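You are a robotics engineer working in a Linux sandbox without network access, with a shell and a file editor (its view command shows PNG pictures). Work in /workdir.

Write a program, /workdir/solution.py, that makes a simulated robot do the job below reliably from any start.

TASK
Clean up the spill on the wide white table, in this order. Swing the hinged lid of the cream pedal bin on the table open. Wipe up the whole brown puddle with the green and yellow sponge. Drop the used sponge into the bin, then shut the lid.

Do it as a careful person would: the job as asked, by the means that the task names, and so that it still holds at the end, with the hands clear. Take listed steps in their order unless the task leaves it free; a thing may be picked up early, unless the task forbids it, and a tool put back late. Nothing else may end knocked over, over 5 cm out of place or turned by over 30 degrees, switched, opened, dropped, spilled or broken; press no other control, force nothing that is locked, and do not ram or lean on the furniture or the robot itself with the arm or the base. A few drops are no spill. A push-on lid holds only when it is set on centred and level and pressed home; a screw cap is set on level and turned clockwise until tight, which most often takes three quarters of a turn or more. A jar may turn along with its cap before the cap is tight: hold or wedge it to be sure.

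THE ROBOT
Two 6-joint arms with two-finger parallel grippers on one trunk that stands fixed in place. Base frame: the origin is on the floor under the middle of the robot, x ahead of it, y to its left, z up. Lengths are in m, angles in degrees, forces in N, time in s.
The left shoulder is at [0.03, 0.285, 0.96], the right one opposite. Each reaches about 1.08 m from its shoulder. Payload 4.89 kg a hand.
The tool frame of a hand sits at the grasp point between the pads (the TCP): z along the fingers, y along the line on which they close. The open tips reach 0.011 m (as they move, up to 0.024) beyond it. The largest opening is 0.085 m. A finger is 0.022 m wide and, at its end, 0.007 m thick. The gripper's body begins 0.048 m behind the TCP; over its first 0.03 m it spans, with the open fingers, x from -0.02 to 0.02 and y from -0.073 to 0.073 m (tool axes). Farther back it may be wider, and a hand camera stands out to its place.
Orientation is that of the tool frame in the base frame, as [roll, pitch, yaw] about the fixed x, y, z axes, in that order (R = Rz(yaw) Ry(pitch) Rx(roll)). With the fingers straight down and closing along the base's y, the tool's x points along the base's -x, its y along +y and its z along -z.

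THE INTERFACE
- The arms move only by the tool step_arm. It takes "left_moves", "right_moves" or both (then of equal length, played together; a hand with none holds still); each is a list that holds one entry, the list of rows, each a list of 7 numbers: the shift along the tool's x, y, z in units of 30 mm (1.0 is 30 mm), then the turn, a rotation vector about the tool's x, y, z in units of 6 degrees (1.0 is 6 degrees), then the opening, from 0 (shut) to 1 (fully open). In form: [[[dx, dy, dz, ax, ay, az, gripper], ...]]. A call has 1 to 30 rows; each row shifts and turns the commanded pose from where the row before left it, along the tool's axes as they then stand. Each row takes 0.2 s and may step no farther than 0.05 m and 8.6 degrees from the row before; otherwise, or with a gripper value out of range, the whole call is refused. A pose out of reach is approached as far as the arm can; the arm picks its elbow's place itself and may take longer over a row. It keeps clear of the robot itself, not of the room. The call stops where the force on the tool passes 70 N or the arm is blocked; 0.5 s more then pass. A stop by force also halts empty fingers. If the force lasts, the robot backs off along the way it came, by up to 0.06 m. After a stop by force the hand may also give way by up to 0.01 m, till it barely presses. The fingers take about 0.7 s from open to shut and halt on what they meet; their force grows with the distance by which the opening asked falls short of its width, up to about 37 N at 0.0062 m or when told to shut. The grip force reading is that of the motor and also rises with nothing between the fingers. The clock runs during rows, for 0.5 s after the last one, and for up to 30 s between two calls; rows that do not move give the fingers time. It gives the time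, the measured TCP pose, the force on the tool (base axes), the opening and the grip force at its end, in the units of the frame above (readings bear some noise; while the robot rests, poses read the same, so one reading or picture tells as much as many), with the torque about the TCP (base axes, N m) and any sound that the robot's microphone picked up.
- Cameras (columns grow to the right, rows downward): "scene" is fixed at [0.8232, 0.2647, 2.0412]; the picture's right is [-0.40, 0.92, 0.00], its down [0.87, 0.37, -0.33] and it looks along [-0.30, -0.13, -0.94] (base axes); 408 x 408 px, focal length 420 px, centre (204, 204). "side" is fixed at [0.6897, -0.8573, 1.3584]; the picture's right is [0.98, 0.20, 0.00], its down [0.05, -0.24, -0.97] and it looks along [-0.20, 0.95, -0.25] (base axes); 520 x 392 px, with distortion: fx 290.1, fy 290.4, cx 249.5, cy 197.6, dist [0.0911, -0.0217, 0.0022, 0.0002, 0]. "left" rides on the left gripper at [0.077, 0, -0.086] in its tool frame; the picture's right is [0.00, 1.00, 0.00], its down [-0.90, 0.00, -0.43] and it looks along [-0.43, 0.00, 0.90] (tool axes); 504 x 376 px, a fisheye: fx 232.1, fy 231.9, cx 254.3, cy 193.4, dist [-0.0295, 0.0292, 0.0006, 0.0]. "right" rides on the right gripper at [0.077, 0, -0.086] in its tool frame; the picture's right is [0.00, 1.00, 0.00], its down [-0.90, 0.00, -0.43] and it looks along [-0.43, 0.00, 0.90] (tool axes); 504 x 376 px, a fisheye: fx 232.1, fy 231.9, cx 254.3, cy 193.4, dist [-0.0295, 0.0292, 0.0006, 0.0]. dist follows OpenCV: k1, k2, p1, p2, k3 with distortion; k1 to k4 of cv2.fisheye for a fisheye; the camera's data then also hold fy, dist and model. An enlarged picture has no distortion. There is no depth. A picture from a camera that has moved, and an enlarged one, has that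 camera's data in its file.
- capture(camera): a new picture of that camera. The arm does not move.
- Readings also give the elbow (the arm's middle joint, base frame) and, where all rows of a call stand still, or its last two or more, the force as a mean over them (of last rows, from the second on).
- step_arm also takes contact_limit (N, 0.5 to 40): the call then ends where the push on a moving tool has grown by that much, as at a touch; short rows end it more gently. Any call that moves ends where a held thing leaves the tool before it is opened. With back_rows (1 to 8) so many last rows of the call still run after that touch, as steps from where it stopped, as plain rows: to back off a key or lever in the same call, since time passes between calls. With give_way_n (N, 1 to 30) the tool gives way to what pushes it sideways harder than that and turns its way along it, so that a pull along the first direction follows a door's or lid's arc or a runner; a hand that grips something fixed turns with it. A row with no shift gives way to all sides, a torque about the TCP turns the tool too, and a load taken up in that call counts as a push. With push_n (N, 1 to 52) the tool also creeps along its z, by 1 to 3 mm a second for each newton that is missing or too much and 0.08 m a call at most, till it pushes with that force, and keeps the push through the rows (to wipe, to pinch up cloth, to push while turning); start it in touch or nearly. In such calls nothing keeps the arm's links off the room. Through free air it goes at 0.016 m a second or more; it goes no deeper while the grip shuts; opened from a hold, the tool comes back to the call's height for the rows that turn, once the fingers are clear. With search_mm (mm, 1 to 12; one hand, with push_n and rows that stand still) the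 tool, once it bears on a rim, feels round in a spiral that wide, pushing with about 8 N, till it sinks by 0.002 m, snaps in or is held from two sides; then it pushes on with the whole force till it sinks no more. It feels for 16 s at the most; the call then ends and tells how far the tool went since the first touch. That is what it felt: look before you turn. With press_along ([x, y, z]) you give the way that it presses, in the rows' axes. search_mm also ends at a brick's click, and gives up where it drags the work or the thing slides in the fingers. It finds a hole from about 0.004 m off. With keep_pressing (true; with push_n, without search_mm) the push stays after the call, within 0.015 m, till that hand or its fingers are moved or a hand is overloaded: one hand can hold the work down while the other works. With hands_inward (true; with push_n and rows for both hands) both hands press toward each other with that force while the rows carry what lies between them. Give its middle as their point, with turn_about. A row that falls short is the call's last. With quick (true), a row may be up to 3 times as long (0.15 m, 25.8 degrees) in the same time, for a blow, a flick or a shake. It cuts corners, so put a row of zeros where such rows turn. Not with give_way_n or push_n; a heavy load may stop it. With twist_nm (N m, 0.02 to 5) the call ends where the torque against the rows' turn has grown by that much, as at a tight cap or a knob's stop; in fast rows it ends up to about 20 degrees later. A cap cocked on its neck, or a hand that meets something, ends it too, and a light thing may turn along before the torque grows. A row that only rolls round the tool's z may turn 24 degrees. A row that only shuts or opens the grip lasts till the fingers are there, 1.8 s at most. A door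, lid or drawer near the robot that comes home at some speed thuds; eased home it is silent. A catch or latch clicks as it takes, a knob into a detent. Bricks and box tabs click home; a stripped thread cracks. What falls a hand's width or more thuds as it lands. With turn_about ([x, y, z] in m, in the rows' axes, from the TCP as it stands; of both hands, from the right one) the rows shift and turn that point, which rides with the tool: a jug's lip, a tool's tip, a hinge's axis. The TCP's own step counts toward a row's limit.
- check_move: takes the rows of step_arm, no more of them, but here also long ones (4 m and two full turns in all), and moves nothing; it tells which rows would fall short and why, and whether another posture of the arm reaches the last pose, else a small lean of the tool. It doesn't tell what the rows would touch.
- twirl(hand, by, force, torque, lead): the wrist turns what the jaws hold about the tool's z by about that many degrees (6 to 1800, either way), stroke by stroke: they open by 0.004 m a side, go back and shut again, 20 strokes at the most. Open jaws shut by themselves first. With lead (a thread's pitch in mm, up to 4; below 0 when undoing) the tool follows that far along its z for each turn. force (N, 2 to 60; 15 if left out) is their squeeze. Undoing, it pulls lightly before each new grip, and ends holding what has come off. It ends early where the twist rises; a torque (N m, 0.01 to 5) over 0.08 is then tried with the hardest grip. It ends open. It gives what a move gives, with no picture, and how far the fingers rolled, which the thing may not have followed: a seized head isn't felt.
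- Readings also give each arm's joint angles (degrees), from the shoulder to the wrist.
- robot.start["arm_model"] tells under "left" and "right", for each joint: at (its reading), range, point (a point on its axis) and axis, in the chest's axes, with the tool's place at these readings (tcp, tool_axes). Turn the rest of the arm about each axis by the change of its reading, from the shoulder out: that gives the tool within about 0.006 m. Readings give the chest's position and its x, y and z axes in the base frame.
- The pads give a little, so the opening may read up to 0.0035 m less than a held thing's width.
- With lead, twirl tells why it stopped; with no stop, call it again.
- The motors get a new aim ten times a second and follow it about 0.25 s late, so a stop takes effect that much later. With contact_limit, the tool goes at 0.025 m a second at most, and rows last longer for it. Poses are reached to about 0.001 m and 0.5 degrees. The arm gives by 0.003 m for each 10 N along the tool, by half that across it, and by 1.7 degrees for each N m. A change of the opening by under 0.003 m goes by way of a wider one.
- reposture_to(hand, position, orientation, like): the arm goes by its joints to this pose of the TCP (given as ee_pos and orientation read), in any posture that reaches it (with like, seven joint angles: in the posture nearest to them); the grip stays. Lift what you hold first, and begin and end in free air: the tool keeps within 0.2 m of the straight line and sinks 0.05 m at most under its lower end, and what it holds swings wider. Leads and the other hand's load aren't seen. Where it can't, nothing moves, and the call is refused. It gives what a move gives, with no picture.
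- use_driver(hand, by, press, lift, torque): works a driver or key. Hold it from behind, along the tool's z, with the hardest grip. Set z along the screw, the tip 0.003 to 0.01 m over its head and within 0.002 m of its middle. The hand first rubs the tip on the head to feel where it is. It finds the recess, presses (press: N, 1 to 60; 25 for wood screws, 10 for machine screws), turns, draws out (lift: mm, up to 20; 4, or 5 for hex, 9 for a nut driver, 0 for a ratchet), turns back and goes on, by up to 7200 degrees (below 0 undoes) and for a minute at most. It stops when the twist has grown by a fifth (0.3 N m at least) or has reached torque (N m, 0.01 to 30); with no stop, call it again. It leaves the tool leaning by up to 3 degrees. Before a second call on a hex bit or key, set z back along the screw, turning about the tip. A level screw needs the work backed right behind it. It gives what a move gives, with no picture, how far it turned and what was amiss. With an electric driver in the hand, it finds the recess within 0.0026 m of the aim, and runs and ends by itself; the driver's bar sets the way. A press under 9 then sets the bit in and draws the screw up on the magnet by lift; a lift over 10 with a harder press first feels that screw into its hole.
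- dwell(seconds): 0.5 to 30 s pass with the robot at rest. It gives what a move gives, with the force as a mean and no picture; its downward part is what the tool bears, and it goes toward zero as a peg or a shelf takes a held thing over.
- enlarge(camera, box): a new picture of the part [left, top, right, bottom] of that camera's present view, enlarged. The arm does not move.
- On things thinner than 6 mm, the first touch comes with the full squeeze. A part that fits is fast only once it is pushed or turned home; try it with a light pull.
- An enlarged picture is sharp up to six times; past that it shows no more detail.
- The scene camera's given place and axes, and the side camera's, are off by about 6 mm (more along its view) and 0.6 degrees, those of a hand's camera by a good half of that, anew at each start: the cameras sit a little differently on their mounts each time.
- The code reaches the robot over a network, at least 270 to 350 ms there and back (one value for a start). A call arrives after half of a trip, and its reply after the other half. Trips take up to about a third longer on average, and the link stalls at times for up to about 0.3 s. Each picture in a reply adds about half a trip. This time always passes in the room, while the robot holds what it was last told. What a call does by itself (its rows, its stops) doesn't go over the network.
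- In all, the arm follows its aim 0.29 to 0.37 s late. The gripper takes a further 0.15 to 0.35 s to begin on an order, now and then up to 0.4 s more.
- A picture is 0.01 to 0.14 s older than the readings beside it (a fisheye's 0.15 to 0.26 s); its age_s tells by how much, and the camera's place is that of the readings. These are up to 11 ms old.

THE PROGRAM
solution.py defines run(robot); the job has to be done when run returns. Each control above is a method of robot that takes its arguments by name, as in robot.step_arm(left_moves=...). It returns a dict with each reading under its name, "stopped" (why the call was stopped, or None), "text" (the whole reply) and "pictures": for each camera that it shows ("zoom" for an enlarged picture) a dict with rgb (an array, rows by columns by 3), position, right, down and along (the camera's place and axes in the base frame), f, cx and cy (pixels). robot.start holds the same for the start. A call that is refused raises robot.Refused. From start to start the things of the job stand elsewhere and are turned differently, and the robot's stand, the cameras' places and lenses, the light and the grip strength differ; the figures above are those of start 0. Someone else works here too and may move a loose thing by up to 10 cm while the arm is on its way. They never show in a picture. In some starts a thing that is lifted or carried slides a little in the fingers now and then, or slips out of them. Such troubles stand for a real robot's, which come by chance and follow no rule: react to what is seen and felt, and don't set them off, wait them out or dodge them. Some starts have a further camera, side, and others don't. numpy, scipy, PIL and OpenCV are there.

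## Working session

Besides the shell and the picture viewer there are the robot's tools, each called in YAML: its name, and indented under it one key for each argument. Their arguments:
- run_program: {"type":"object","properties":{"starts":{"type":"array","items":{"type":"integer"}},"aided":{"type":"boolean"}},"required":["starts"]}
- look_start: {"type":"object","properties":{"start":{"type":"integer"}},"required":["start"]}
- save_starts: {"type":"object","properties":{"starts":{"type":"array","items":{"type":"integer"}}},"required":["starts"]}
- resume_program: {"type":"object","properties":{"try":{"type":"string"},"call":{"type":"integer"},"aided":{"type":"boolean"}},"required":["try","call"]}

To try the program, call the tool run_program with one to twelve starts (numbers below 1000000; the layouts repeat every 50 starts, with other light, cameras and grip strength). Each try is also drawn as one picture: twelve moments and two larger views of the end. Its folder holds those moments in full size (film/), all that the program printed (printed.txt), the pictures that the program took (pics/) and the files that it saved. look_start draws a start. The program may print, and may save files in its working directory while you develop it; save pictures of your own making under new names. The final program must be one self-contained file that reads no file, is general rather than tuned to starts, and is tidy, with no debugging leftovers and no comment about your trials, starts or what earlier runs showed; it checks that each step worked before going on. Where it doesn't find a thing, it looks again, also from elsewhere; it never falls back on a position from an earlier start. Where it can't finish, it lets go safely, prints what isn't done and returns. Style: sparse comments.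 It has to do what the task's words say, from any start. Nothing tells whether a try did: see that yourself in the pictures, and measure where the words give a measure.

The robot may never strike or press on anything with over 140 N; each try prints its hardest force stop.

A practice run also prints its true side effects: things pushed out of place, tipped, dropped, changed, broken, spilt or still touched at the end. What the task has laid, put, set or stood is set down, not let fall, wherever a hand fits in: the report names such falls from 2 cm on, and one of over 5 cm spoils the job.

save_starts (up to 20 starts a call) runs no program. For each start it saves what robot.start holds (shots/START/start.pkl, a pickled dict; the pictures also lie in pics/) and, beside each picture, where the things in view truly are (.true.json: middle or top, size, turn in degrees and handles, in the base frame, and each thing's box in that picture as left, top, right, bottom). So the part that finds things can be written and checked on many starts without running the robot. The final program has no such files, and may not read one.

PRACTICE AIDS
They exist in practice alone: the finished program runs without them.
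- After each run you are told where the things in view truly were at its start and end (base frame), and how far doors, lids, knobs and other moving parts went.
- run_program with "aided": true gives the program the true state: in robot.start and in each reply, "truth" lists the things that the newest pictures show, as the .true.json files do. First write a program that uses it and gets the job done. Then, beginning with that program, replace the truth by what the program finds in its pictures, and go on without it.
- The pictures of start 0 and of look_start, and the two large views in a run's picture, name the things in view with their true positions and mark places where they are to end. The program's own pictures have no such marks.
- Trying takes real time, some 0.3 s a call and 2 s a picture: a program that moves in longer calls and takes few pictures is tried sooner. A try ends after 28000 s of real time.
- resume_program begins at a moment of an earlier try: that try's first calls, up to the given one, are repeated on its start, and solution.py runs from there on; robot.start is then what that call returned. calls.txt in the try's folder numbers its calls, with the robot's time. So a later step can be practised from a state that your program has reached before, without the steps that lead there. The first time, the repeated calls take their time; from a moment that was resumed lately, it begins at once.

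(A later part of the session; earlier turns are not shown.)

```bash
cd /workdir; cat p2.py p4.py
```

```text
from p1 import *


# ---------------------------------------------------------------- moving

class Arms:
    """The robot's arms, moved through poses in the base frame."""

    def __init__(self, robot):
        self.robot = robot
        self.reading = robot.start
        self.aim = {hand: self.pose(hand) for hand in SIDE}
        self.opening = {hand: min(self.reading[f"{hand}_opening"], FULL_OPENING) for hand in SIDE}

    def pose(self, hand):
        axes = Rotation.from_euler("xyz", self.reading[f"{hand}_orientation"], degrees=True).as_matrix()
        return np.array(self.reading[f"{hand}_ee_pos"]), axes

    def joints(self, hand):
        return np.delete(self.reading[f"{hand}_joint angles"], 2)

    def follow(self, hand, poses, step=0.045, turn=8.0, **options):
        """Go through the poses in straight lines. False if the robot stopped on the way."""
        position, axes = self.aim[hand]
        rows = []
        for next_position, next_axes in poses:
            shift, spin = next_position - position, Rotation.from_matrix(axes.T @ next_axes).as_rotvec(degrees=True)
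            count = max(1, int(np.ceil(max(norm(shift) / step, norm(spin) / turn))))
            for _ in range(count):
                row = [*(shift @ axes / count / 0.03), *(spin / count / 6), self.opening[hand] / FULL_OPENING]
                rows.append([float(value) for value in row])
                axes = axes @ Rotation.from_rotvec(spin / count, degrees=True).as_matrix()
            position, axes = next_position, next_axes
        for first in range(0, len(rows), 30):
            self.reading = self.robot.step_arm(**{f"{hand}_moves": [rows[first:first + 30]]}, **options)
            if self.reading["stopped"]:
                self.aim[hand] = self.pose(hand)
                return False
        on_course = "push_n" not in options and self.is_at(hand, (position, axes), 0.0025, 0.8)
        self.aim[hand] = (position, axes) if on_course else self.pose(hand)
        return True

    def is_at(self, hand, pose, distance=0.008, angle=3.0):
        position, axes = self.pose(hand)
        twist = np.degrees(Rotation.from_matrix(axes.T @ pose[1]).magnitude())
        return norm(position - pose[0]) < distance and twist < angle

    def shift(self, hand, by, **options):
        position, axes = self.aim[hand]
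        return self.follow(hand, [(position + by, axes)], **options)

    def grip(self, hand, opening):
        if opening != self.opening[hand]:
            self.opening[hand] = opening
            self.follow(hand, [self.aim[hand]] * 2)

    def follow_joints(self, hand, path):
        poses = []
        for start, end in zip(path, path[1:]):
            q = between(start, end, 0.25)
            position, axes = tool_pose(hand, q)
            spin = Rotation.from_matrix(np.swapaxes(axes[:-1], 1, 2) @ axes[1:]).magnitude()
            effort = np.maximum(norm(np.diff(position, axis=0)) / 0.042, np.maximum(np.degrees(spin), 0.25) / 7.5)
            total = np.cumsum(effort)
            marks = np.linspace(0, total[-1], int(np.ceil(total[-1])) + 1)[1:]
            picked = np.minimum(np.searchsorted(total, marks) + 1, len(q) - 1)
            poses += [(position[i], axes[i]) for i in [*picked, -1]]
        return self.follow(hand, poses[:-1], step=0.049, turn=8.5)

    def capture(self, camera):
        return self.robot.capture(camera=camera)["pictures"][camera]
from p3 import *


# ---------------------------------------------------------------- the job

REST = {hand: (np.array([0.33, 0.58 * side, 1.3]), pointing_down(180 - 60 * side, 35, -60 * side))
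        for hand, side in SIDE.items()}
LOOKOUTS = [(0.68, -0.3), (0.68, 0.0), (0.68, -0.6), (0.68, 0.3), (0.68, 0.6)]
OPENING_ANGLES = [0, 2, *np.arange(5, 82, 4), 84, 86.5, 88.5, LID_OPEN, LID_OPEN]
SHUTTING_ANGLES = [*np.arange(LID_OPEN, 60, -2.5), *np.arange(60, 5, -4), 6, 4.5, 3.5, 3,
                   *np.arange(2.5, -1.3, -0.15)]


class Job:
    def __init__(self, robot):
        self.arms = Arms(robot)
        self.holder = None  # the hand that holds the sponge
        self.sponge_width = SPONGE_WIDTH
        self.puddle = self.wet = None  # points of the whole puddle, and of what is left of it
        self.bare_places = []
        self.seen_from_rest = {}
        self.wiping_rounds = 0
        self.let_go_over_bin = False
        self.last_heading = None  # of the bin, once it has been measured
        self.bin = search_bin([self.view(hand) for hand in SIDE], 0.0, self.last_heading)

    # Getting about.

    def room(self, hand):
        resting = whole_arm(OTHER[hand], joints_for(OTHER[hand], *REST[OTHER[hand]]))
        return Room(hand, self.bin, resting, self.arms.opening[hand], hand == self.holder)

    def check_grip(self):
        if self.holder and self.arms.reading[f"{self.holder}_grip_force"] < 1.5:
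            self.holder = None
            raise Failed("the sponge is not in the fingers")

    def check(self, holds, complaint):
        self.check_grip()
        if not holds:
            raise Failed(complaint)

    def choose_hand(self, plan, hand=None):
        """The given hand, else the one with the better plan, and its best few choices."""
        plans = {side: choices for side in ([hand] if hand else SIDE) if (choices := plan(self.room(side)))}
        if not plans:
            raise NoWay("the place is out of reach")
        hand = max(plans, key=lambda side: plans[side][0][0] - 0.2 * self.arms.is_at(side, REST[side]))
        return hand, [choice for _, choice in plans[hand][:60:20]]

    def travel(self, hand, goals):
        """Go round all obstacles to the first of the poses to which there is a way."""
        other_arm = whole_arm(OTHER[hand], self.arms.joints(OTHER[hand]))
        for margin, goal in product((0.03, 0.012), goals):
            spots = tuple(place[:2] for place in (self.arms.aim[hand][0], goal[0]) if place[2] < HOVER_Z + 0.1)
            room = replace(self.room(hand), other_arm=other_arm, work_spots=spots, lowest=HOVER_Z - 0.08)
            path = find_path(room, self.arms.joints(hand), joints_for(hand, *goal), margin)
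            if path:
                arrived = self.arms.follow_joints(hand, path) and self.arms.is_at(hand, goal, 0.025)
                if arrived and not self.arms.is_at(hand, goal, 0.005):
                    dbg('correct', self.arms.pose(hand)[0] - goal[0])
                    arrived = self.arms.follow(hand, [goal])
                return self.check(arrived, f"the {hand} arm was stopped on its way")
        raise NoWay(f"the {hand} arm has no free way")

    def rest(self, *hands):
        for hand in hands:
            if not self.arms.is_at(hand, REST[hand]):
                self.travel(hand, [REST[hand]])

    def move(self, hand, *goals):
        self.rest(OTHER[hand])
        self.travel(hand, goals)

    def set_height(self, hand, z, **options):
        return self.arms.shift(hand, (z - self.arms.aim[hand][0][2]) * UP, **options)

    def recover(self):
        """Open the empty hands and lift the hands off the table."""
        for hand in SIDE:
            if hand != self.holder:
                self.arms.grip(hand, FULL_OPENING)
            if self.arms.aim[hand][0][2] < HOVER_Z - 0.01:
                self.set_height(hand, HOVER_Z)

    # Looking.

    def view(self, hand):
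        parts = [whole_arm(side, self.arms.joints(side)) for side in SIDE]
        if self.holder:
            parts.append(hand_spheres(*self.arms.pose(self.holder), 0, sponge=True))
        return View(self.arms.capture(hand), joined(parts))

    def look(self, target, near, along=-UP, right=None, hand=None):
        """Bring a camera over the target; gives its hand and its view."""
        hand, choices = self.choose_hand(
            lambda room: view_choices(room, self.arms.joints(room.hand), target, near, along, right),
            self.holder or hand)
        self.move(hand, *(view_pose(self.room(hand), target, choice) for choice in choices))
        return hand, self.view(hand)

    def look_at_table(self, place, tilt=0):
        """A close view of a place on the table, tilted toward the bin."""
        away = level(bearing(place - self.bin.centre))
        return self.look(vec(*place, TABLE_Z), 0.31, -cos(tilt) * UP - sin(tilt) * away)[1]

    def survey(self):
        """Views from where the hands are, then from all over the table."""
        for hand in ("right", "left"):
            yield self.view(hand)
        for place in LOOKOUTS:
            yield self.look(vec(*place, TABLE_Z), 0.5)[1]

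    # The bin.

    def doubt_bin(self, reason):
        self.bin = replace(self.bin, doubt=0.04)
        raise Failed(reason)

    def look_into_bin(self):
        """Look down on the bin and note whether its lid is open."""
        view = self.look(vec(*self.bin.centre, RIM_Z), 0.28)[1]
        darkness = mouth_darkness(view, self.bin)
        dbg('darkness', darkness)
        if not (darkness < 0.15 or darkness > 0.85 or self.bin.doubt):
            self.doubt_bin("the bin's mouth is not where it was")
        self.bin = replace(self.bin, angle=LID_OPEN if darkness > 0.5 else 0.0)
        return view

    def find_bin(self):
        if not self.bin.doubt:
            return
        if self.holder:
            self.lay_sponge_down()
        self.rest("right", "left")
        views = [self.view(hand) for hand in SIDE]
        self.bin = search_bin(views, self.bin.angle, self.last_heading)
        self.bare_places = bare_places(views, self.bin)
        self.seen_from_rest = {hand: body_place(view, self.bin.centre) for hand, view in zip(SIDE, views)}
        dbgbin('rest', self.bin)
        views.append(self.look_into_bin())
        for guess in orient_bin(views, self.bin, self.last_heading):
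            self.bin = guess
            dbgbin('top', self.bin)
            with suppress(NoWay):
                if self.measure_bin():
                    return
        raise Failed("the bin was not made out")

    def measure_bin(self):
        """Refine the bin's pose from close by; False if its front, with the pedal, is not on this side.

        Two views, one upside down, cancel the error of the camera's mount.
        """
        front = level(self.bin.heading)
        sight = vec(*self.bin.centre, TAB_Z) + BIN_RADIUS * front, 0.2, -cos(28) * UP - sin(28) * front
        hand, first = self.look(*sight)
        views = first, self.look(*sight, right=-first.axes[0], hand=hand)[1]
        one, two = fits = [fit_bin(view, self.bin) for view in views]
        support, by_pedal = max(map(find_pedal, views, fits))
        heading = by_pedal if self.bin.angle else np.median([one.heading, two.heading, by_pedal])
        dbgbin('one', one, find_pedal(views[0], one) - np.array([0, one.heading]))
        dbgbin('two', two, find_pedal(views[1], two) - np.array([0, two.heading]))
        if support < 0.35 or abs(heading - by_pedal) > 5 or norm(one.centre - two.centre) > 0.025:
            dbg('rejected', support, heading - by_pedal)
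            return False
        self.bin = Bin((one.centre + two.centre) / 2, heading, one.angle)
        self.last_heading = heading
        dbgbin('mean', self.bin, support)
        return True

    def check_bin(self, hand):
        """See with a resting hand's camera that the bin still stands where it was measured."""
        expected = self.seen_from_rest[hand]
        if norm(body_place(self.view(hand), expected, trust=3) - expected) > 0.01:
            self.doubt_bin("the bin is not where it was")

    def swing_lid(self, angle):
        shutting = angle == 0
        hand, (style, *_) = self.choose_hand(lambda room: lid_styles(room, shutting))
        dbg('lid', hand, style)

        def poses(angles, slack=0.0, back=0.0):
            return list(zip(*cage_poses(self.bin, style, shutting, np.array(angles), slack, back)[:2]))

        self.arms.grip(hand, FULL_OPENING if shutting else CAGE_OPENING)
        self.move(hand, *poses([self.bin.angle], 0.5, STAND_OFF))
        self.check_bin(OTHER[hand])
        swung = self.arms.follow(hand, poses([self.bin.angle], 0.5), step=0.005, contact_limit=3)
        if swung:
            self.arms.grip(hand, CAGE_OPENING)
            swung = self.arms.follow(hand, poses(SHUTTING_ANGLES if shutting else OPENING_ANGLES))
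            dbg('swung', self.arms.reading[hand + '_ft_force'])
        if swung:
            self.bin = replace(self.bin, angle=angle)
            self.arms.follow(hand, poses([angle], 0.5), step=0.012)
        self.arms.shift(hand, -STAND_OFF * self.arms.aim[hand][1][:, 2], step=0.012)
        self.arms.grip(hand, FULL_OPENING)
        if not swung:
            self.doubt_bin("the hand met something at the lid")

    def set_lid(self, angle):
        self.find_bin()
        if self.bin.angle != angle:
            self.swing_lid(angle)
            self.look_into_bin()
        if self.bin.angle != angle:
            self.doubt_bin("the lid did not follow the hand")

    # The sponge.

    def seek_sponge(self):
        for sponge in filter(None, map(find_sponge, self.survey())):
            distance = norm(sponge.centre - self.bin.centre)
            if distance > NEAR_BIN:
                return sponge
            if distance > BIN_RADIUS:
                return find_sponge(self.look_at_table(sponge.centre, 20), near=sponge.centre) or sponge
        return None

    def sees_sponge_in_bin(self):
        view = self.look_into_bin()
        self.check(self.bin.angle, "the lid is no longer open")
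        return sponge_in_bin(view, self.bin)

    def push_sponge(self, sponge):
        """Slide a sponge that lies too close to the bin out into the open."""
        hand, (choice, *_) = self.choose_hand(lambda room: pushing_choices(room, sponge))
        over, low, *stroke, up = zip(*pushing_poses(sponge, choice))
        dbg('push', hand, choice, sponge.centre)
        self.arms.grip(hand, 0.0)
        self.move(hand, over)
        if self.arms.follow(hand, [low]) and self.arms.follow(hand, stroke, step=0.005, contact_limit=4):
            self.arms.follow(hand, [up])
        self.set_height(hand, up[0][2])

    def pick_sponge(self, sponge, purpose, hand=None):
        """Take the sponge with a hand that also has a plan for its purpose."""
        def plan(room):
            uses = purpose(room)
            return uses and [(score + uses[0][0], choice) for score, choice in grasp_choices(room, sponge)]

        self.check(sponge, "the sponge was not found")
        try:
            hand, (choice, *_) = self.choose_hand(plan, hand)
        except NoWay:
            if norm(sponge.centre - self.bin.centre) < NEAR_BIN:
                self.push_sponge(sponge)
            raise
        dbg('grasp', hand, choice, sponge.centre, round(sponge.heading), sponge.width)
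        self.move(hand, grasp_pose(sponge, choice, HOVER_Z))
        for z, options in ((TABLE_Z + sponge.height + 0.05, {}), (GRASP_Z, {"step": 0.005, "contact_limit": 3})):
            seen = find_sponge(self.view(hand), near=sponge.centre)
            dbg('seen', seen and (seen.centre, round(seen.heading), seen.width))
            self.check(seen and seen.is_like(sponge), "the sponge is not where it was")
            sponge = seen
            self.arms.follow(hand, [grasp_pose(sponge, choice, self.arms.aim[hand][0][2])])
            self.check(self.set_height(hand, z, **options), "the hand met something over the sponge")
        self.arms.grip(hand, SQUEEZE * sponge.width)
        self.holder, self.sponge_width, self.let_go_over_bin = hand, sponge.width, False
        self.check(self.set_height(hand, HOVER_Z, step=0.025), "the sponge could not be lifted")
        dbg('held', self.arms.reading[hand + '_grip_force'], self.arms.reading[hand + '_opening'])

    def touch_table(self, place, axes):
        """Bring the held sponge down on the table; False if it does not stand out of the fingers."""
        self.move(self.holder, (vec(*place[:2], HOVER_Z), axes))
        self.check(self.set_height(self.holder, GRASP_Z + 0.03), "the hand met something over the table")
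        touched = not self.set_height(self.holder, GRASP_Z - 0.004, step=0.002, contact_limit=1.5)
        self.check_grip()
        dbg('touch', touched, self.arms.aim[self.holder][0])
        return touched

    def release(self):
        self.holder = None
        self.recover()

    def lay_sponge_down(self, taker=None):
        spot = laying_place(self.bare_places, self.room(self.holder), taker and self.room(taker))
        self.check(spot, "there is no place to lay the sponge down")
        self.touch_table(*spot)
        self.release()

    def carry_to_bin(self, least_score):
        """Bring the sponge over the mouth; False if this hand has no good way there."""
        choices = drop_choices(self.room(self.holder))
        dbg('drop', self.holder, choices and choices[0][1], choices and choices[0][0])
        try:
            self.move(self.holder, *(drop_pose(self.bin, choice)
                                     for score, choice in choices[:60:20] if score > least_score))
        except NoWay:
            return False
        return True

    # The puddle.

    def measure_puddle(self):
        for view in self.survey():
            rough = find_puddle(view, self.bin)
            if rough is not None:
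                close = find_puddle(self.look_at_table(rough.mean(0)), self.bin)
                if close is not None and norm(close.mean(0) - rough.mean(0)) < 0.04:
                    dbg('puddle', rough.mean(0), len(rough), close.mean(0), len(close))
                    return close if len(close) > 0.85 * len(rough) else np.vstack([rough, close])
        raise Failed("the puddle was not found")

    def wipe(self, spots):
        """Wipe over the spots and back; later rounds go closer to the bin."""
        def plan(room):
            gap = 0.002 - 0.005 * min(self.wiping_rounds, 3)
            return wiping_choices(room, self.arms.joints(room.hand), spots, self.sponge_width, gap)

        if not self.holder:
            self.pick_sponge(self.seek_sponge(), plan)
        hand, ((path, axes), *_) = self.choose_hand(plan, self.holder)
        self.check_bin(OTHER[hand])
        if not self.touch_table(path[0], axes):
            self.release()
            raise Failed("the sponge has slid up between the fingers")
        path[:, 2] = self.arms.aim[hand][0][2]
        self.wiping_rounds += 1
        finished = self.arms.follow(hand, [(point, axes) for point in path[1:]], push_n=WIPE_FORCE)
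        dbg('wiped', finished, len(path), self.arms.aim[hand][0], self.arms.reading[hand + '_grip_force'])
        self.check(self.set_height(hand, HOVER_Z) and finished, "the wiping was stopped")

    def leftovers(self):
        for tilt in (0, 25):
            spots = wet_spots(self.look_at_table(self.puddle.mean(0), tilt), self.puddle, self.bin)
            dbg('wet', None if spots is None else len(spots))
            if spots is not None:
                return spots
        raise Failed("the puddle's place is out of sight")

    # The steps. Each can be called again after it has failed.

    def open_lid(self):
        self.set_lid(LID_OPEN)

    def wipe_puddle(self):
        self.set_lid(LID_OPEN)
        if self.puddle is None:
            self.puddle = self.wet = self.measure_puddle()
        for _ in range(3):
            self.wipe(self.wet)
            self.wet = self.leftovers()
            if not len(self.wet):
                return
            self.puddle = np.vstack([self.puddle, self.wet])
        self.lay_sponge_down()
        raise Failed("some of the puddle is left")

    def discard_sponge(self):
        self.set_lid(LID_OPEN)
        if not self.holder:
            if self.sees_sponge_in_bin():
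                return
            sponge = self.seek_sponge()
            if sponge is None and self.let_go_over_bin:
                print("The sponge was let go over the bin, but shows neither in it nor on the table.")
                return
            self.pick_sponge(sponge, drop_choices)
        if not self.carry_to_bin(least_score=0.2):
            taker = OTHER[self.holder]
            self.lay_sponge_down(taker)
            self.pick_sponge(self.seek_sponge(), drop_choices, taker)
            self.check(self.carry_to_bin(least_score=-np.inf), "the bin's mouth is out of reach")
        self.check_bin(OTHER[self.holder])
        self.release()
        self.arms.robot.dwell(seconds=1.5)
        self.let_go_over_bin = True
        self.check(self.sees_sponge_in_bin(), "the sponge is not seen in the bin")

    def shut_lid(self):
        self.set_lid(0.0)

    def clear_hands(self):
        if self.holder:
            self.lay_sponge_down()
        self.rest(*SIDE)

    def insist(self, name, step, attempts):
        for _ in range(attempts):
            try:
                self.recover()
                step()
                return True
            except (Failed, self.arms.robot.Refused) as reason:
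                print(f"While {name}: {reason}.")
        return False


def run(robot):
    job = Job(robot)
    steps = [("opening the lid", job.open_lid, 5), ("wiping up the puddle", job.wipe_puddle, 10),
             ("dropping the sponge into the bin", job.discard_sponge, 8), ("shutting the lid", job.shut_lid, 5)]
    while steps and job.insist(*steps[0]):
        steps.pop(0)
    undone = [name for name, _, _ in steps]
    if not job.insist("clearing the hands", job.clear_hands, 3):
        undone.append("clearing the hands")
    print(f"Not done: {', '.join(undone)}." if undone else "All done.")
```

```bash
cd /workdir; cat p3.py; cat mock.py; cat t26.py; cat lay.py ds.py
```

```text
from p2 import *


# ---------------------------------------------------------------- seeing

class View:
    """A picture of a hand's fisheye camera, with the robot's own parts masked out."""

    def __init__(self, picture, own_parts):
        self.camera = picture
        self.eye = np.asarray(picture["position"], float)
        self.axes = np.array([picture["right"], picture["down"], picture["along"]], float)
        self.rgb = picture["rgb"].astype(np.float32)
        self.grey = self.rgb.mean(2)
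        rows, columns = np.indices(self.grey.shape)
        lens = np.hypot(columns - picture["cx"], rows - picture["cy"]) < 1.05 * picture["f"]
        mask = lens.astype(np.uint8)
        for centre, radius in zip(*own_parts):
            way = centre - self.eye
            if norm(way) > 1.2 * radius and way @ self.axes[2] > 0:
                way, size = way / norm(way), np.degrees(np.arcsin(radius / norm(way)))
                side = np.cross(way, self.axes[2] + [0.01, 0.02, 0])
                rim = turned(turned(way, side / norm(side), size), way, np.arange(0, 360, 20))
                cv2.fillPoly(mask, [self.pixel(self.eye + rim).round().astype(np.int32)], 0)
        self.usable = mask.astype(np.float32)
        self.white = self.table_colour()

    def table_colour(self):
        plain = (self.usable > 0) & (np.ptp(self.rgb, axis=2) < 0.2 * self.grey + 1)
        plain &= self.grey >= np.percentile(self.grey[plain], 50)
        return np.median(self.rgb[plain], 0)

    def pixel(self, points):
        x, y, z = np.moveaxis((points - self.eye) @ self.axes.T, -1, 0)
        radius = np.hypot(x, y) + 1e-9
        angle = np.arctan2(radius, z)
        scale = angle * np.polyval([*self.camera["dist"][::-1], 1], np.minimum(angle, 1.5) ** 2) / radius
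        return vec(self.camera["f"] * scale * x + self.camera["cx"] - 0.5,
                   self.camera["fy"] * scale * y + self.camera["cy"] - 0.5)

    def sample(self, image, points):
        return map_coordinates(image, np.moveaxis(self.pixel(points), -1, 0)[::-1], order=1)

    def shows(self, points):
        return self.sample(self.usable, points) > 0.99

    def plan_view(self, centre, half, step, height):
        """Points of a level grid, their colours against the table's white, and which are in sight."""
        x, y = np.meshgrid(*(np.arange(c - h, c + h, step) for c, h in zip(centre, half)), indexing="ij")
        points = vec(x, y, height)
        colours = vec(*(self.sample(self.rgb[..., k], points) for k in range(3))) / self.white
        return points, colours, self.shows(points)


def disc(radius):
    return cv2.getStructuringElement(cv2.MORPH_ELLIPSE, (2 * int(radius) + 1,) * 2)


def refine(misfit, start, steps):
    simplex = start + np.vstack([np.zeros(len(steps)), np.diag(steps)])
    return minimize(misfit, start, method="Nelder-Mead",
                    options={"initial_simplex": simplex, "xatol": 0.02, "fatol": 1e-3}).x


def hsv(colours):
    return np.moveaxis(cv2.cvtColor(colours.astype(np.float32), cv2.COLOR_RGB2HSV), -1, 0)


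def sponge_colours(colours):
    """Masks of the sponge's green and of its yellow."""
    hue, saturation, value = hsv(colours)
    return ((hue > 62) & (hue < 175) & (saturation > 0.3) & (value > 0.07),
            (hue > 39) & (hue <= 62) & (saturation > 0.38) & (value > 0.15))


def behind_bin(points, eye, centre):
    start, way = points[..., :2] - centre, eye - points
    a, b = dot(way[..., :2], way[..., :2]), dot(start, way[..., :2])
    spread = b * b - a * (dot(start, start) - (BIN_RADIUS - 0.003) ** 2)
    entry = (-b - np.sqrt(np.maximum(spread, 0))) / a
    return (spread > 0) & (entry > 0) & (entry < 1) & (points[..., 2] + entry * way[..., 2] < 1.1)


def ring(radius, z):
    return radius * level(np.arange(0, 360, 8)) + z * UP


def body_edges(margin):
    """Pairs of a dark and a light point, in the bin's own frame, along its upper and lower band."""
    return np.concatenate([(ring(BIN_RADIUS, 1.086), ring(BIN_RADIUS, 1.076 - 2 * margin)),
                           (ring(BIN_RADIUS, 0.762), ring(BIN_RADIUS, 0.782 + 3 * margin))], 1)


def ring_edges(is_open, margin):
    """Those pairs, and more round the mouth or the shut lid."""
    if is_open:
        top = ring(0.112 - margin, 1.092), ring(0.121, 1.092)
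    else:
        top = ring(BIN_RADIUS, 1.088), ring(BIN_RADIUS - margin, 1.098 + margin)
    return np.concatenate([body_edges(margin), top], 1)


def box_edges(near, far, half_width, z, margin):
    """Dark and light points along the front and the sides of a level plate."""
    across, along = np.linspace(-1, 1, 9) * (half_width - 0.008), np.linspace(near, far - 0.006, 3)
    edge = np.vstack([vec(far, across, z), vec(along, half_width, z), vec(along, -half_width, z)])
    out = np.repeat([[1, 0, 0], [0, 1, 0], [0, -1, 0]], [9, 3, 3], 0)
    return np.array([edge - margin * out, edge + margin * out])


def heading_edges(is_open, margin):
    """Such pairs on the pedal, the hinge and the shut lid's tab."""
    side = np.repeat([-1, 1], 3)
    height = np.tile([1.06, 1.066, 1.072], 2)[:, None] * UP
    turn = np.degrees(margin / BIN_RADIUS)
    back, rim = level(np.linspace(167, 193, 7)), level(np.linspace(-14, 14, 9))
    pairs = [box_edges(*PEDAL, 2 * margin + 0.002),
             [0.129 * level(180 + side * (17.5 - turn)) + height, 0.127 * level(180 + side * (17.5 + turn)) + height],
             [0.13 * back + (1.06 + 2 * margin) * UP, BIN_RADIUS * back + (1.05 - 2 * margin) * UP]]
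    if is_open:
        pairs += [[0.128 * back + 1.101 * UP, 0.128 * back + 1.14 * UP]] * 2
    else:
        pairs += [box_edges(0.131, TAB_REACH + 0.001, TAB_HALF_WIDTH, TAB_Z - 0.001, margin),
                  [(BIN_RADIUS + margin) * rim + 1.099 * UP, (BIN_RADIUS - margin) * rim + 1.101 * UP]]
    return np.concatenate(pairs, 1)


def edge_match(view, poses, edges):
    """For bin poses (x, y, heading): the summed contrast at the edges, and how many are in sight."""
    x, y, heading = np.moveaxis(np.asarray(poses, float)[..., None, None], -3, 0)
    r, t, z = np.moveaxis(edges, -1, 0)
    points = vec(x + r * cos(heading) - t * sin(heading), y + r * sin(heading) + t * cos(heading), z)
    seen = (view.shows(points) & ~behind_bin(points, view.eye, vec(x, y))).all(-2)
    dark, light = np.moveaxis(view.sample(view.grey, points), -2, 0)
    contrast = np.tanh(3 * (light - dark) / (0.5 * view.white.mean() + light))
    return (contrast * seen).sum(-1), seen.sum(-1)


def best_match(views, xs, ys, headings, edges):
    poses = np.stack(np.meshgrid(xs, ys, headings, indexing="ij"), -1).reshape(-1, 3)
    chunks = np.array_split(poses, len(poses) // 2000 + 1)
    scores = [sum(edge_match(view, chunk, edges)[0] for view in views) for chunk in chunks]
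    return poses[np.concatenate(scores).argmax()]


def search_bin(views, angle, last_heading):
    """The likeliest rough place and heading of the bin anywhere on the table."""
    pose = best_match(views, np.arange(0.45, 1.0, 0.008), np.arange(-0.7, 0.75, 0.008), [0],
                      ring_edges(angle > 0, 0.006))
    return orient_bin(views, Bin(pose[:2], 0.0, angle), last_heading)[0]


def orient_bin(views, guess, last_heading):
    """The bin with each of its likeliest headings, best first; each view may have a small shift of its own."""
    is_open, near = guess.angle > 0, np.arange(-0.015, 0.016, 0.005)
    places = guess.centre + np.array([(x, y) for x in near for y in near])
    headings = np.arange(-180, 180, 3)
    poses = vec(places[:, :1], places[:, 1:], headings)
    rings = np.array([edge_match(view, poses[:, :1], ring_edges(is_open, 0.004))[0] for view in views])
    marks = np.array([edge_match(view, poses, heading_edges(is_open, 0.004))[0] for view in views])
    scores, bins = (rings + marks).max(1).sum(0), []
    if last_heading is not None:
        scores[cos(headings - last_heading).argmax()] = np.inf
    for _ in range(1 if is_open else 6):  # a wrong guess would lead the arm into an open lid
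        best = scores.argmax()
        place = places[(rings + marks).sum(0)[:, best].argmax()]
        bins.append(Bin(place, headings[best], guess.angle, doubt=0.02))
        scores[cos(headings - headings[best]) > cos(30)] = -np.inf
    return bins


def fit_bin(view, guess):
    """The bin's exact pose near a guess."""
    is_open = guess.angle > 0
    fine = np.concatenate([ring_edges(is_open, 0.002), heading_edges(is_open, 0.002)], 1)
    rough = np.concatenate([ring_edges(is_open, 0.004), heading_edges(is_open, 0.004), fine], 1)
    near, turns = np.linspace(-0.021, 0.021, 15), np.linspace(-12, 12, 17) * (not is_open)
    x, y, _ = best_match([view], guess.centre[0] + near, guess.centre[1] + near, guess.heading + turns[::2], rough)
    pose = best_match([view], x + near / 3, y + near / 3, guess.heading + turns, fine)
    pose = refine(lambda p: -edge_match(view, p, fine)[0], pose, [0.002, 0.002, 2])
    return Bin(pose[:2], pose[2], guess.angle)


def find_pedal(view, bin_):
    """How clearly the pedal's thin dark outline shows near its place, up to 1, and the heading it gives."""
    shift, heading = (a.ravel() for a in np.meshgrid(np.linspace(-0.007, 0.005, 7), bin_.heading + np.arange(-15, 16)))
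    poses = vec(bin_.centre[0] + shift * cos(heading), bin_.centre[1] + shift * sin(heading), heading)
    total, count = edge_match(view, poses, box_edges(*PEDAL, 0.003))
    support = total / np.maximum(count, 10)
    return support.max(), heading[support.argmax()]


def body_place(view, expected, trust=0.0):
    """Where the view shows the bin's body; the expected place is kept unless another beats it by trust."""
    near = np.linspace(-0.12, 0.12, 61)
    places = expected + vec(*np.meshgrid(near, near)).reshape(-1, 2)
    scores = edge_match(view, vec(*places.T, 0), body_edges(0.005))[0]
    return expected if scores[norm(places - expected) < 0.012].max() + trust > scores.max() else places[scores.argmax()]


def mouth_darkness(view, bin_):
    """The share of the bin's mouth that is dark: nearly all when it is open, none when it is shut."""
    points = vec(*bin_.centre, RIM_Z) + np.concatenate([r * level(np.arange(0, 360, 10)) for r in (0.08, 0.1)])
    grey = view.sample(view.grey, points)[view.shows(points)]
    return (grey < 0.3 * view.white.mean()).mean() if len(grey) > 20 else np.nan


def sponge_in_bin(view, bin_):
    """Whether a solid patch of the sponge's colours shows in the bin, whose inside is dim."""
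    points, colours, seen = view.plan_view(bin_.centre, (0.11, 0.11), 0.002, RIM_Z)
    inside = seen & (norm(points[..., :2] - bin_.centre) < 0.105)
    green, yellow = sponge_colours(cv2.GaussianBlur(colours, (0, 0), 1.5) * 8 + 0.02)
    return cv2.erode(((green | yellow) & inside).astype(np.uint8), np.ones((8, 8), np.uint8)).any()


@dataclass(frozen=True)
class Sponge:
    centre: np.ndarray
    heading: float  # of its long side
    width: float
    height: float

    def is_like(self, other):
        return (norm(self.centre - other.centre) < 0.03 and abs(sin(self.heading - other.heading)) < 0.35
                and self.width == other.width)


def sponge_sized_patches(view, mask):
    """Patches without their thin spurs, each with its place on the table and how solid it is."""
    count, labels = cv2.connectedComponents(cv2.morphologyEx(np.uint8(mask), cv2.MORPH_CLOSE, disc(1)))
    step = 0.003
    grid = vec(*np.meshgrid(np.arange(0.4, 1.1, step), np.arange(-0.9, 0.9, step)), TABLE_Z + 0.02)
    on_table = map_coordinates(labels, np.moveaxis(view.pixel(grid), -1, 0)[::-1], order=0)
    areas = np.bincount(on_table.ravel(), minlength=count) * step ** 2
    for label in np.flatnonzero((areas > 0.002) & (areas < 0.016)):
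        whole = np.uint8(labels == label)
        thickness = cv2.distanceTransform(whole, cv2.DIST_L2, 3).max()
        patch = cv2.morphologyEx(whole, cv2.MORPH_OPEN, disc(thickness / 4)) > 0
        corners = np.argwhere(patch)[:, None, ::-1] + [(-0.5, -0.5), (-0.5, 0.5), (0.5, -0.5), (0.5, 0.5)]
        outline = cv2.convexHull(np.float32(corners).reshape(-1, 2))
        solid = min(1, patch.sum() ** 2 / whole.sum() / cv2.contourArea(outline) / 0.95)
        yield patch, outline, grid[on_table == label].mean(0)[:2], solid


def fit_box(view, outline, middle, width, bottom, top):
    """The overlap of the outline with the best-placed box of the sponge's length, and that box's pose."""
    corners = np.array([(x * (SPONGE_LENGTH - 0.002), y * (width - 0.001), z)
                        for x in (-0.5, 0.5) for y in (-0.5, 0.5) for z in (bottom, top)])

    def misfit(pose):
        box = vec(*pose[:2], TABLE_Z) + turned(corners, UP, pose[2])
        hull = cv2.convexHull(np.float32(view.pixel(box)))
        shared = cv2.intersectConvexConvex(hull, outline)[0]
        return -shared / (cv2.contourArea(hull) + cv2.contourArea(outline) - shared)

    best = min((refine(misfit, [*middle, heading], [0.005, 0.005, 15]) for heading in (0, 45, 90, 135)), key=misfit)
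    return -misfit(best), best


def find_sponge(view, near=None):
    """Match the sponge, lying flat or on its edge, or else its green layer alone, to coloured patches.

    A patch has to show some green unless it lies near the given place.
    """
    green, yellow = sponge_colours(view.rgb / view.white)
    shapes = [(green | yellow, SPONGE_WIDTH, 0, SPONGE_HEIGHT, 0),
              (green | yellow, SPONGE_HEIGHT, 0, SPONGE_WIDTH, 0.04),
              (green, SPONGE_WIDTH, SPONGE_HEIGHT - GREEN_LAYER, SPONGE_HEIGHT, 0.08)]
    best, best_score = None, 0.75
    for mask, width, bottom, top, handicap in shapes:
        for patch, outline, middle, solid in sponge_sized_patches(view, mask):
            if green[patch].mean() > 0.04 or (near is not None and norm(middle - near) < 0.04):
                overlap, pose = fit_box(view, outline, middle, width, bottom, top)
                score = overlap * solid - handicap
                if score > best_score:
                    best, best_score = Sponge(pose[:2], pose[2], width, top), score
    return best


def brown(colours):
    hue, saturation, value = hsv(colours)
    return (hue > 8) & (hue < 39) & (saturation > 0.17) & (value > 0.35)


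def white(colours):
    _, saturation, value = hsv(colours)
    return (saturation < 0.15) & (value > 0.45)


def bare_places(views, bin_):
    """Points (x, y) near the robot with room for the sponge, where nothing else lies on the table."""
    bare = False
    for view in views:
        points, colours, seen = view.plan_view((TABLE_FRONT + 0.16, 0), (0.16, 0.5), 0.005, TABLE_Z)
        sponge = cv2.dilate(np.logical_or(*sponge_colours(colours)).astype(np.uint8), np.ones((7, 7))) > 0
        bare = bare | ((white(colours) | sponge) & seen & ~behind_bin(points, view.eye, bin_.centre))
    roomy = cv2.erode(bare.astype(np.uint8), disc(13), borderValue=0) > 0
    return points[13::8, ::8][roomy[13::8, ::8]][:, :2]


def find_puddle(view, bin_):
    """Points (x, y) of the broad brown patch that lies on the white table, or None."""
    step = 0.002
    points, colours, seen = view.plan_view((0.7, 0), (0.32, 0.75), step, TABLE_Z)
    seen &= ~behind_bin(points, view.eye, bin_.centre)
    mask = binary_fill_holes(brown(colours) & seen).astype(np.uint8)  # glare leaves holes
    table = white(colours) & seen
    count, labels = cv2.connectedComponents(cv2.morphologyEx(mask, cv2.MORPH_OPEN, disc(5)))
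    best, best_score = None, 0.001
    for label in range(1, count):
        core = (labels == label).astype(np.uint8)
        grown = cv2.dilate(core, disc(5)) > 0
        around = (cv2.dilate(core, disc(10)) > 0) & ~grown
        patch = grown & (mask > 0)
        score = patch.sum() * step ** 2 * table[around].mean() ** 4
        if score > best_score and np.median(colours[patch].max(1)) > 0.5:
            best, best_score = points[patch][:, :2], score
    return best


def wet_spots(view, puddle, bin_):
    """Brown points where the puddle was or next to it; None if part of that place is out of sight."""
    step = 0.0015
    points, colours, seen = view.plan_view(puddle.mean(0), np.ptp(puddle, axis=0) / 2 + 0.05, step, TABLE_Z)
    seen &= ~behind_bin(points, view.eye, bin_.centre)
    place = np.zeros(seen.shape, np.uint8)
    cells = np.int32(np.round((puddle - points[0, 0, :2]) / step))[:, ::-1]
    cv2.fillConvexPoly(place, cv2.convexHull(np.ascontiguousarray(cells)), 1)
    if seen[place > 0].mean() < 0.98:
        return None
    place = cv2.dilate(place, disc(17)) > 0
    stain = (brown(colours) & seen & place).astype(np.uint8)
    return points[cv2.morphologyEx(stain, cv2.MORPH_OPEN, np.ones((2, 2), np.uint8)) > 0][:, :2]
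"""Kinematic mock: planning only, true places instead of vision."""
import sys,time,importlib,subprocess
import numpy as np
src=''
import re
for f in ('p1.py','p2.py','p3.py','p4.py'):
    src+=re.sub(r'^from p\d import \*\n','',open(f).read(),flags=re.M)+'\n'
import types
S=types.ModuleType('S'); sys.modules['S']=S; exec(src,S.__dict__)
from S import *
from ds import start
from lay import truth
np.set_printoptions(precision=2,suppress=True,linewidth=200)
class Robot:
    class Refused(Exception): pass
    def __init__(s,i,W):
        st=start(i); s.W=W; s.t=0; s.rows=0
        s.pose={h:(np.array(st[h+'_ee_pos']),Rotation.from_euler('xyz',st[h+'_orientation'],degrees=True).as_matrix()) for h in SIDE}
        s.op={h:0.085 for h in SIDE}; s.hold=None; s.start=s.read(); s.worst=(9,None); s.ease=(9,); s.minx=9
    def read(s,stopped=None):
        r={'stopped':stopped,'text':'','t':s.t}
        for h in SIDE:
            p,R=s.pose[h]; q=joints_for(h,p,R); assert not np.isnan(q).any()
            r.update({h+'_ee_pos':p,h+'_orientation':Rotation.from_matrix(R).as_euler('xyz',degrees=True),h+'_opening':s.op[h],h+'_joint angles':np.insert(q,2,0),h+'_grip_force':6*(s.hold==h),h+'_ft_force':0})
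        return r
    def dwell(s,seconds): return s.read()
    def step_arm(s,left_moves=None,right_moves=None,contact_limit=None,push_n=None):
        h='left' if left_moves else 'right'; rows=(left_moves or right_moves)[0]; W=s.W; job=W['job']
        assert len(rows)<=30
        s.t+=0.9
        for r in rows:
            p,R=s.pose[h]; r=np.array(r); assert norm(r[:3])*.03<=.05 and norm(r[3:6])*6<=8.6 and 0<=r[6]<=1
            p=p+R@r[:3]*.03; R=R@Rotation.from_rotvec(r[3:6]*6,degrees=True).as_matrix(); s.pose[h]=p,R; s.t+=.2; s.op[h]=r[6]*.085
            q=joints_for(h,p,R); s.ease=min(s.ease,(round(float(posture_ease(q)),2),round(s.t),h[0],tuple(q.round().astype(int).tolist())))
            if s.op[h]<0.05 and p[2]<0.79 and not s.hold: s.hold=h
            if s.hold==h and s.op[h]>0.08:
                s.hold=None
                if p[2]>1: W['in']=True
                else: W['sponge']=Sponge(p[:2],float(bearing(R[:,0])),.06,.032)
            if s.hold==h: s.minx=min(s.minx,p[0])
            if push_n: W['wiped']=True
            if W['travel']:
                o=whole_arm(OTHER[h],joints_for(OTHER[h],*s.pose[OTHER[h]])); c,rad=joined([whole_arm(h,q),hand_spheres(p,R,s.op[h],sponge=s.hold==h)]); a=arm_spheres(h,q)
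                c,rad=joined(a+[hand_spheres(p,R,s.op[h],sponge=s.hold==h)])
                g=min((replace(W['bin'],angle=job.bin.angle).distance(c)-rad).min(),gap_between((c,rad),o))
                if g<s.worst[0]: s.worst=(round(float(g),3),round(s.t))
            if contact_limit==1.5 and p[2]<0.782: return s.read('touch')
        return s.read()
def trial(i,B,sp,pc,verbose=False):
    W={'bin':B,'sponge':sp,'in':False,'wiped':False,'travel':False}; log=[]
    S.dbg=lambda *a: log.append(a+(round(W['job'].arms.reading['t']),)); S.dbgbin=lambda *a:None
    class V: pass
    def view(self,hand):
        W['job']=self; v=V(); p,R=self.arms.pose(hand); v.axes=[R[:,1]]; return v
    S.Job.view=view
    S.search_bin=lambda v,a,h: replace(B,angle=a,doubt=0.02); S.orient_bin=lambda v,g,h:[g]; S.fit_bin=lambda v,g: g; S.find_pedal=lambda v,b:(.6,b.heading); S.body_place=lambda v,e,trust=0: e
    S.mouth_darkness=lambda v,b: float(b.angle>0); S.sponge_in_bin=lambda v,b: W['in']; S.find_sponge=lambda v,near=None: W['sponge']
    g=vec(*np.meshgrid(np.arange(-.06,.06,.004),np.arange(-.06,.06,.004))).reshape(-1,2); pud=pc+g[norm(g/[.056,.052])<1]
    G=vec(*np.meshgrid(np.arange(.535,.72,.04),np.arange(-.42,.43,.04))).reshape(-1,2); S.bare_places=lambda v,b: G[(norm(G-pc)>.125)&(norm(G-B.centre)>.2)]
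    S.find_puddle=lambda v,b: pud; S.wet_spots=lambda v,p,b: pud[:0] if W['wiped'] else pud
    if not hasattr(S,'_fj'): S._fj=S.Arms.follow_joints; S._fp=S.find_path
    def fj(self,h,path):
        W['travel']=True; r=S._fj(self,h,path); W['travel']=False; return r
    S.Arms.follow_joints=fj; slow=[0,0]
    def fp(*a):
        t=time.time(); r=S._fp(*a); slow[0]=max(slow[0],time.time()-t); slow[1]+=r is None; return r
    S.find_path=fp; out=[]
    S.print=lambda s: out.append(s)
    R=Robot(i,W); t=time.time(); S.run(R)
    hands=''.join(l[1][0] for l in log if l[0] in('lid','grasp','drop'))
    drop=[round(float(l[3]),2) if len(l[2]) else None for l in log if l[0]=='drop']
    print(i,B.centre,round(B.heading),hands,drop,'sim',round(R.t),'cpu',round(time.time()-t),'slow %.1f nopath %d'%tuple(slow),'gap',R.worst,R.ease,'minx %.2f'%R.minx,out,flush=True)
    if verbose: [print('   ',*l) for l in log]
def layout(i):
    import t2
    c,th,sp=truth(i); k=np.array(sp['corners']); e=max([k[1]-k[0],k[2]-k[1]],key=norm); B=Bin(c,th)
    return B,Sponge(np.array(sp['centre'][:2]),float(bearing(e)),.06,.032),t2.find_puddle(t2.views(start(i))['right'],B).mean(0)
if __name__=='__main__':
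    for i in eval(sys.argv[1]): trial(i,*layout(i),verbose=len(sys.argv)>2)
from mock import *
import traceback
seed=int(sys.argv[1])
for k in range(seed,seed+int(sys.argv[2])):
    rng=np.random.default_rng(k)
    while True:
        c=np.array([0.585+0.21*rng.uniform()**2.2,rng.uniform(0.08,0.52)]); th=rng.uniform(-180,180); pc=np.array([rng.uniform(.64,.69),rng.uniform(-.15,0)])
        s=np.array([rng.uniform(.5,.92),rng.uniform(-.63,-.1)])
        if norm(pc-c)>0.228 and norm(s-pc)>0.13 and norm(s-c)>0.33: break
    print('seed',k,'pud',pc,'sp',s,end=' ')
    try: trial(k%40,Bin(c,th),Sponge(s,rng.uniform(-90,90),.06,.032),pc)
    except Exception: traceback.print_exc(limit=-2,file=sys.stdout)
import pickle,json,numpy as np
def truth(i):
    th={}
    for c in ('scene','right','left','side'):
        for t in json.load(open(f'shots/{i}/pics/000_{c}.true.json'))['things']: th[t['name']]=t
    b=th['pedal bin']; l=th['pedal bin lid']
    d=np.array(l['handles'][0])-l['pivot']
    return np.array(b['centre'][:2]),np.degrees(np.arctan2(d[1],d[0])),th['sponge']
import glob,json,cv2,numpy as np,pickle
def pic(f):
    c=json.load(open(f[:-4]+'.json'))
    c={k:(np.array(v) if isinstance(v,list) else v) for k,v in c.items()}; c['rgb']=cv2.imread(f)[...,::-1].copy(); return c
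def start(i): return pickle.load(open(f'shots/{i}/start.pkl','rb'))
```

```bash
cd /workdir; ls runs/032_start46 runs/032_start46/pics; cat runs/032_start46/printed.txt; cat runs/032_start46/calls.txt | cut -c1-150 | tail -30; python3 chk.py runs/032_start{40,41,42,43,44}; cp v/m.png v/m1.png;  python3 chk.py runs/032_start{45,47,48,49}; cp v/m.png v/m2.png
```

```text
runs/032_start46:
calls.txt
film
film.png
pics
printed.txt
solution.py

runs/032_start46/pics:
000_left.json
000_left.png
000_right.json
000_right.png
000_scene.json
000_scene.png
000_side.json
000_side.png
001_left.json
001_left.png
002_right.json
002_right.png
007_left.json
007_left.png
008_right.json
008_right.png
011_left.json
011_left.png
014_left.json
014_left.png
017_left.json
017_left.png
022_right.json
022_right.png
032_left.json
032_left.png
033_right.json
033_right.png
036_left.json
036_left.png
037_right.json
037_right.png
038_right.json
038_right.png
039_right.json
039_right.png
040_right.json
040_right.png
042_right.json
042_right.png
043_right.json
043_right.png
044_right.json
044_right.png
045_right.json
045_right.png
047_right.json
047_right.png
048_right.json
048_right.png
While wiping up the puddle: the place is out of reach.
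While wiping up the puddle: the place is out of reach.
While wiping up the puddle: the place is out of reach.
While wiping up the puddle: the place is out of reach.
While wiping up the puddle: the place is out of reach.
While wiping up the puddle: the place is out of reach.
While wiping up the puddle: the place is out of reach.
While wiping up the puddle: the place is out of reach.
While wiping up the puddle: the place is out of reach.
While wiping up the puddle: the place is out of reach.
Not done: wiping up the puddle, dropping the sponge into the bin, shutting the lid.
7 27.5 s step_arm
8 27.8 s capture
9 33.5 s step_arm
10 33.9 s capture
11 40.9 s step_arm
12 41.3 s capture
13 51.1 s step_arm
14 57.0 s step_arm
15 57.4 s capture
16 61.2 s step_arm
17 67.5 s step_arm
18 68.9 s step_arm
19 70.8 s step_arm
20 72.8 s step_arm
21 78.4 s step_arm
22 78.8 s capture
23 79.3 s capture
24 89.7 s step_arm
25 90.0 s capture
26 90.7 s capture
27 92.5 s capture
28 94.1 s capture
29 95.8 s capture
30 97.4 s capture
31 99.0 s capture
32 100.5 s capture
33 102.3 s capture
34 103.8 s capture
35 105.4 s capture
36 113.8 s step_arm
```

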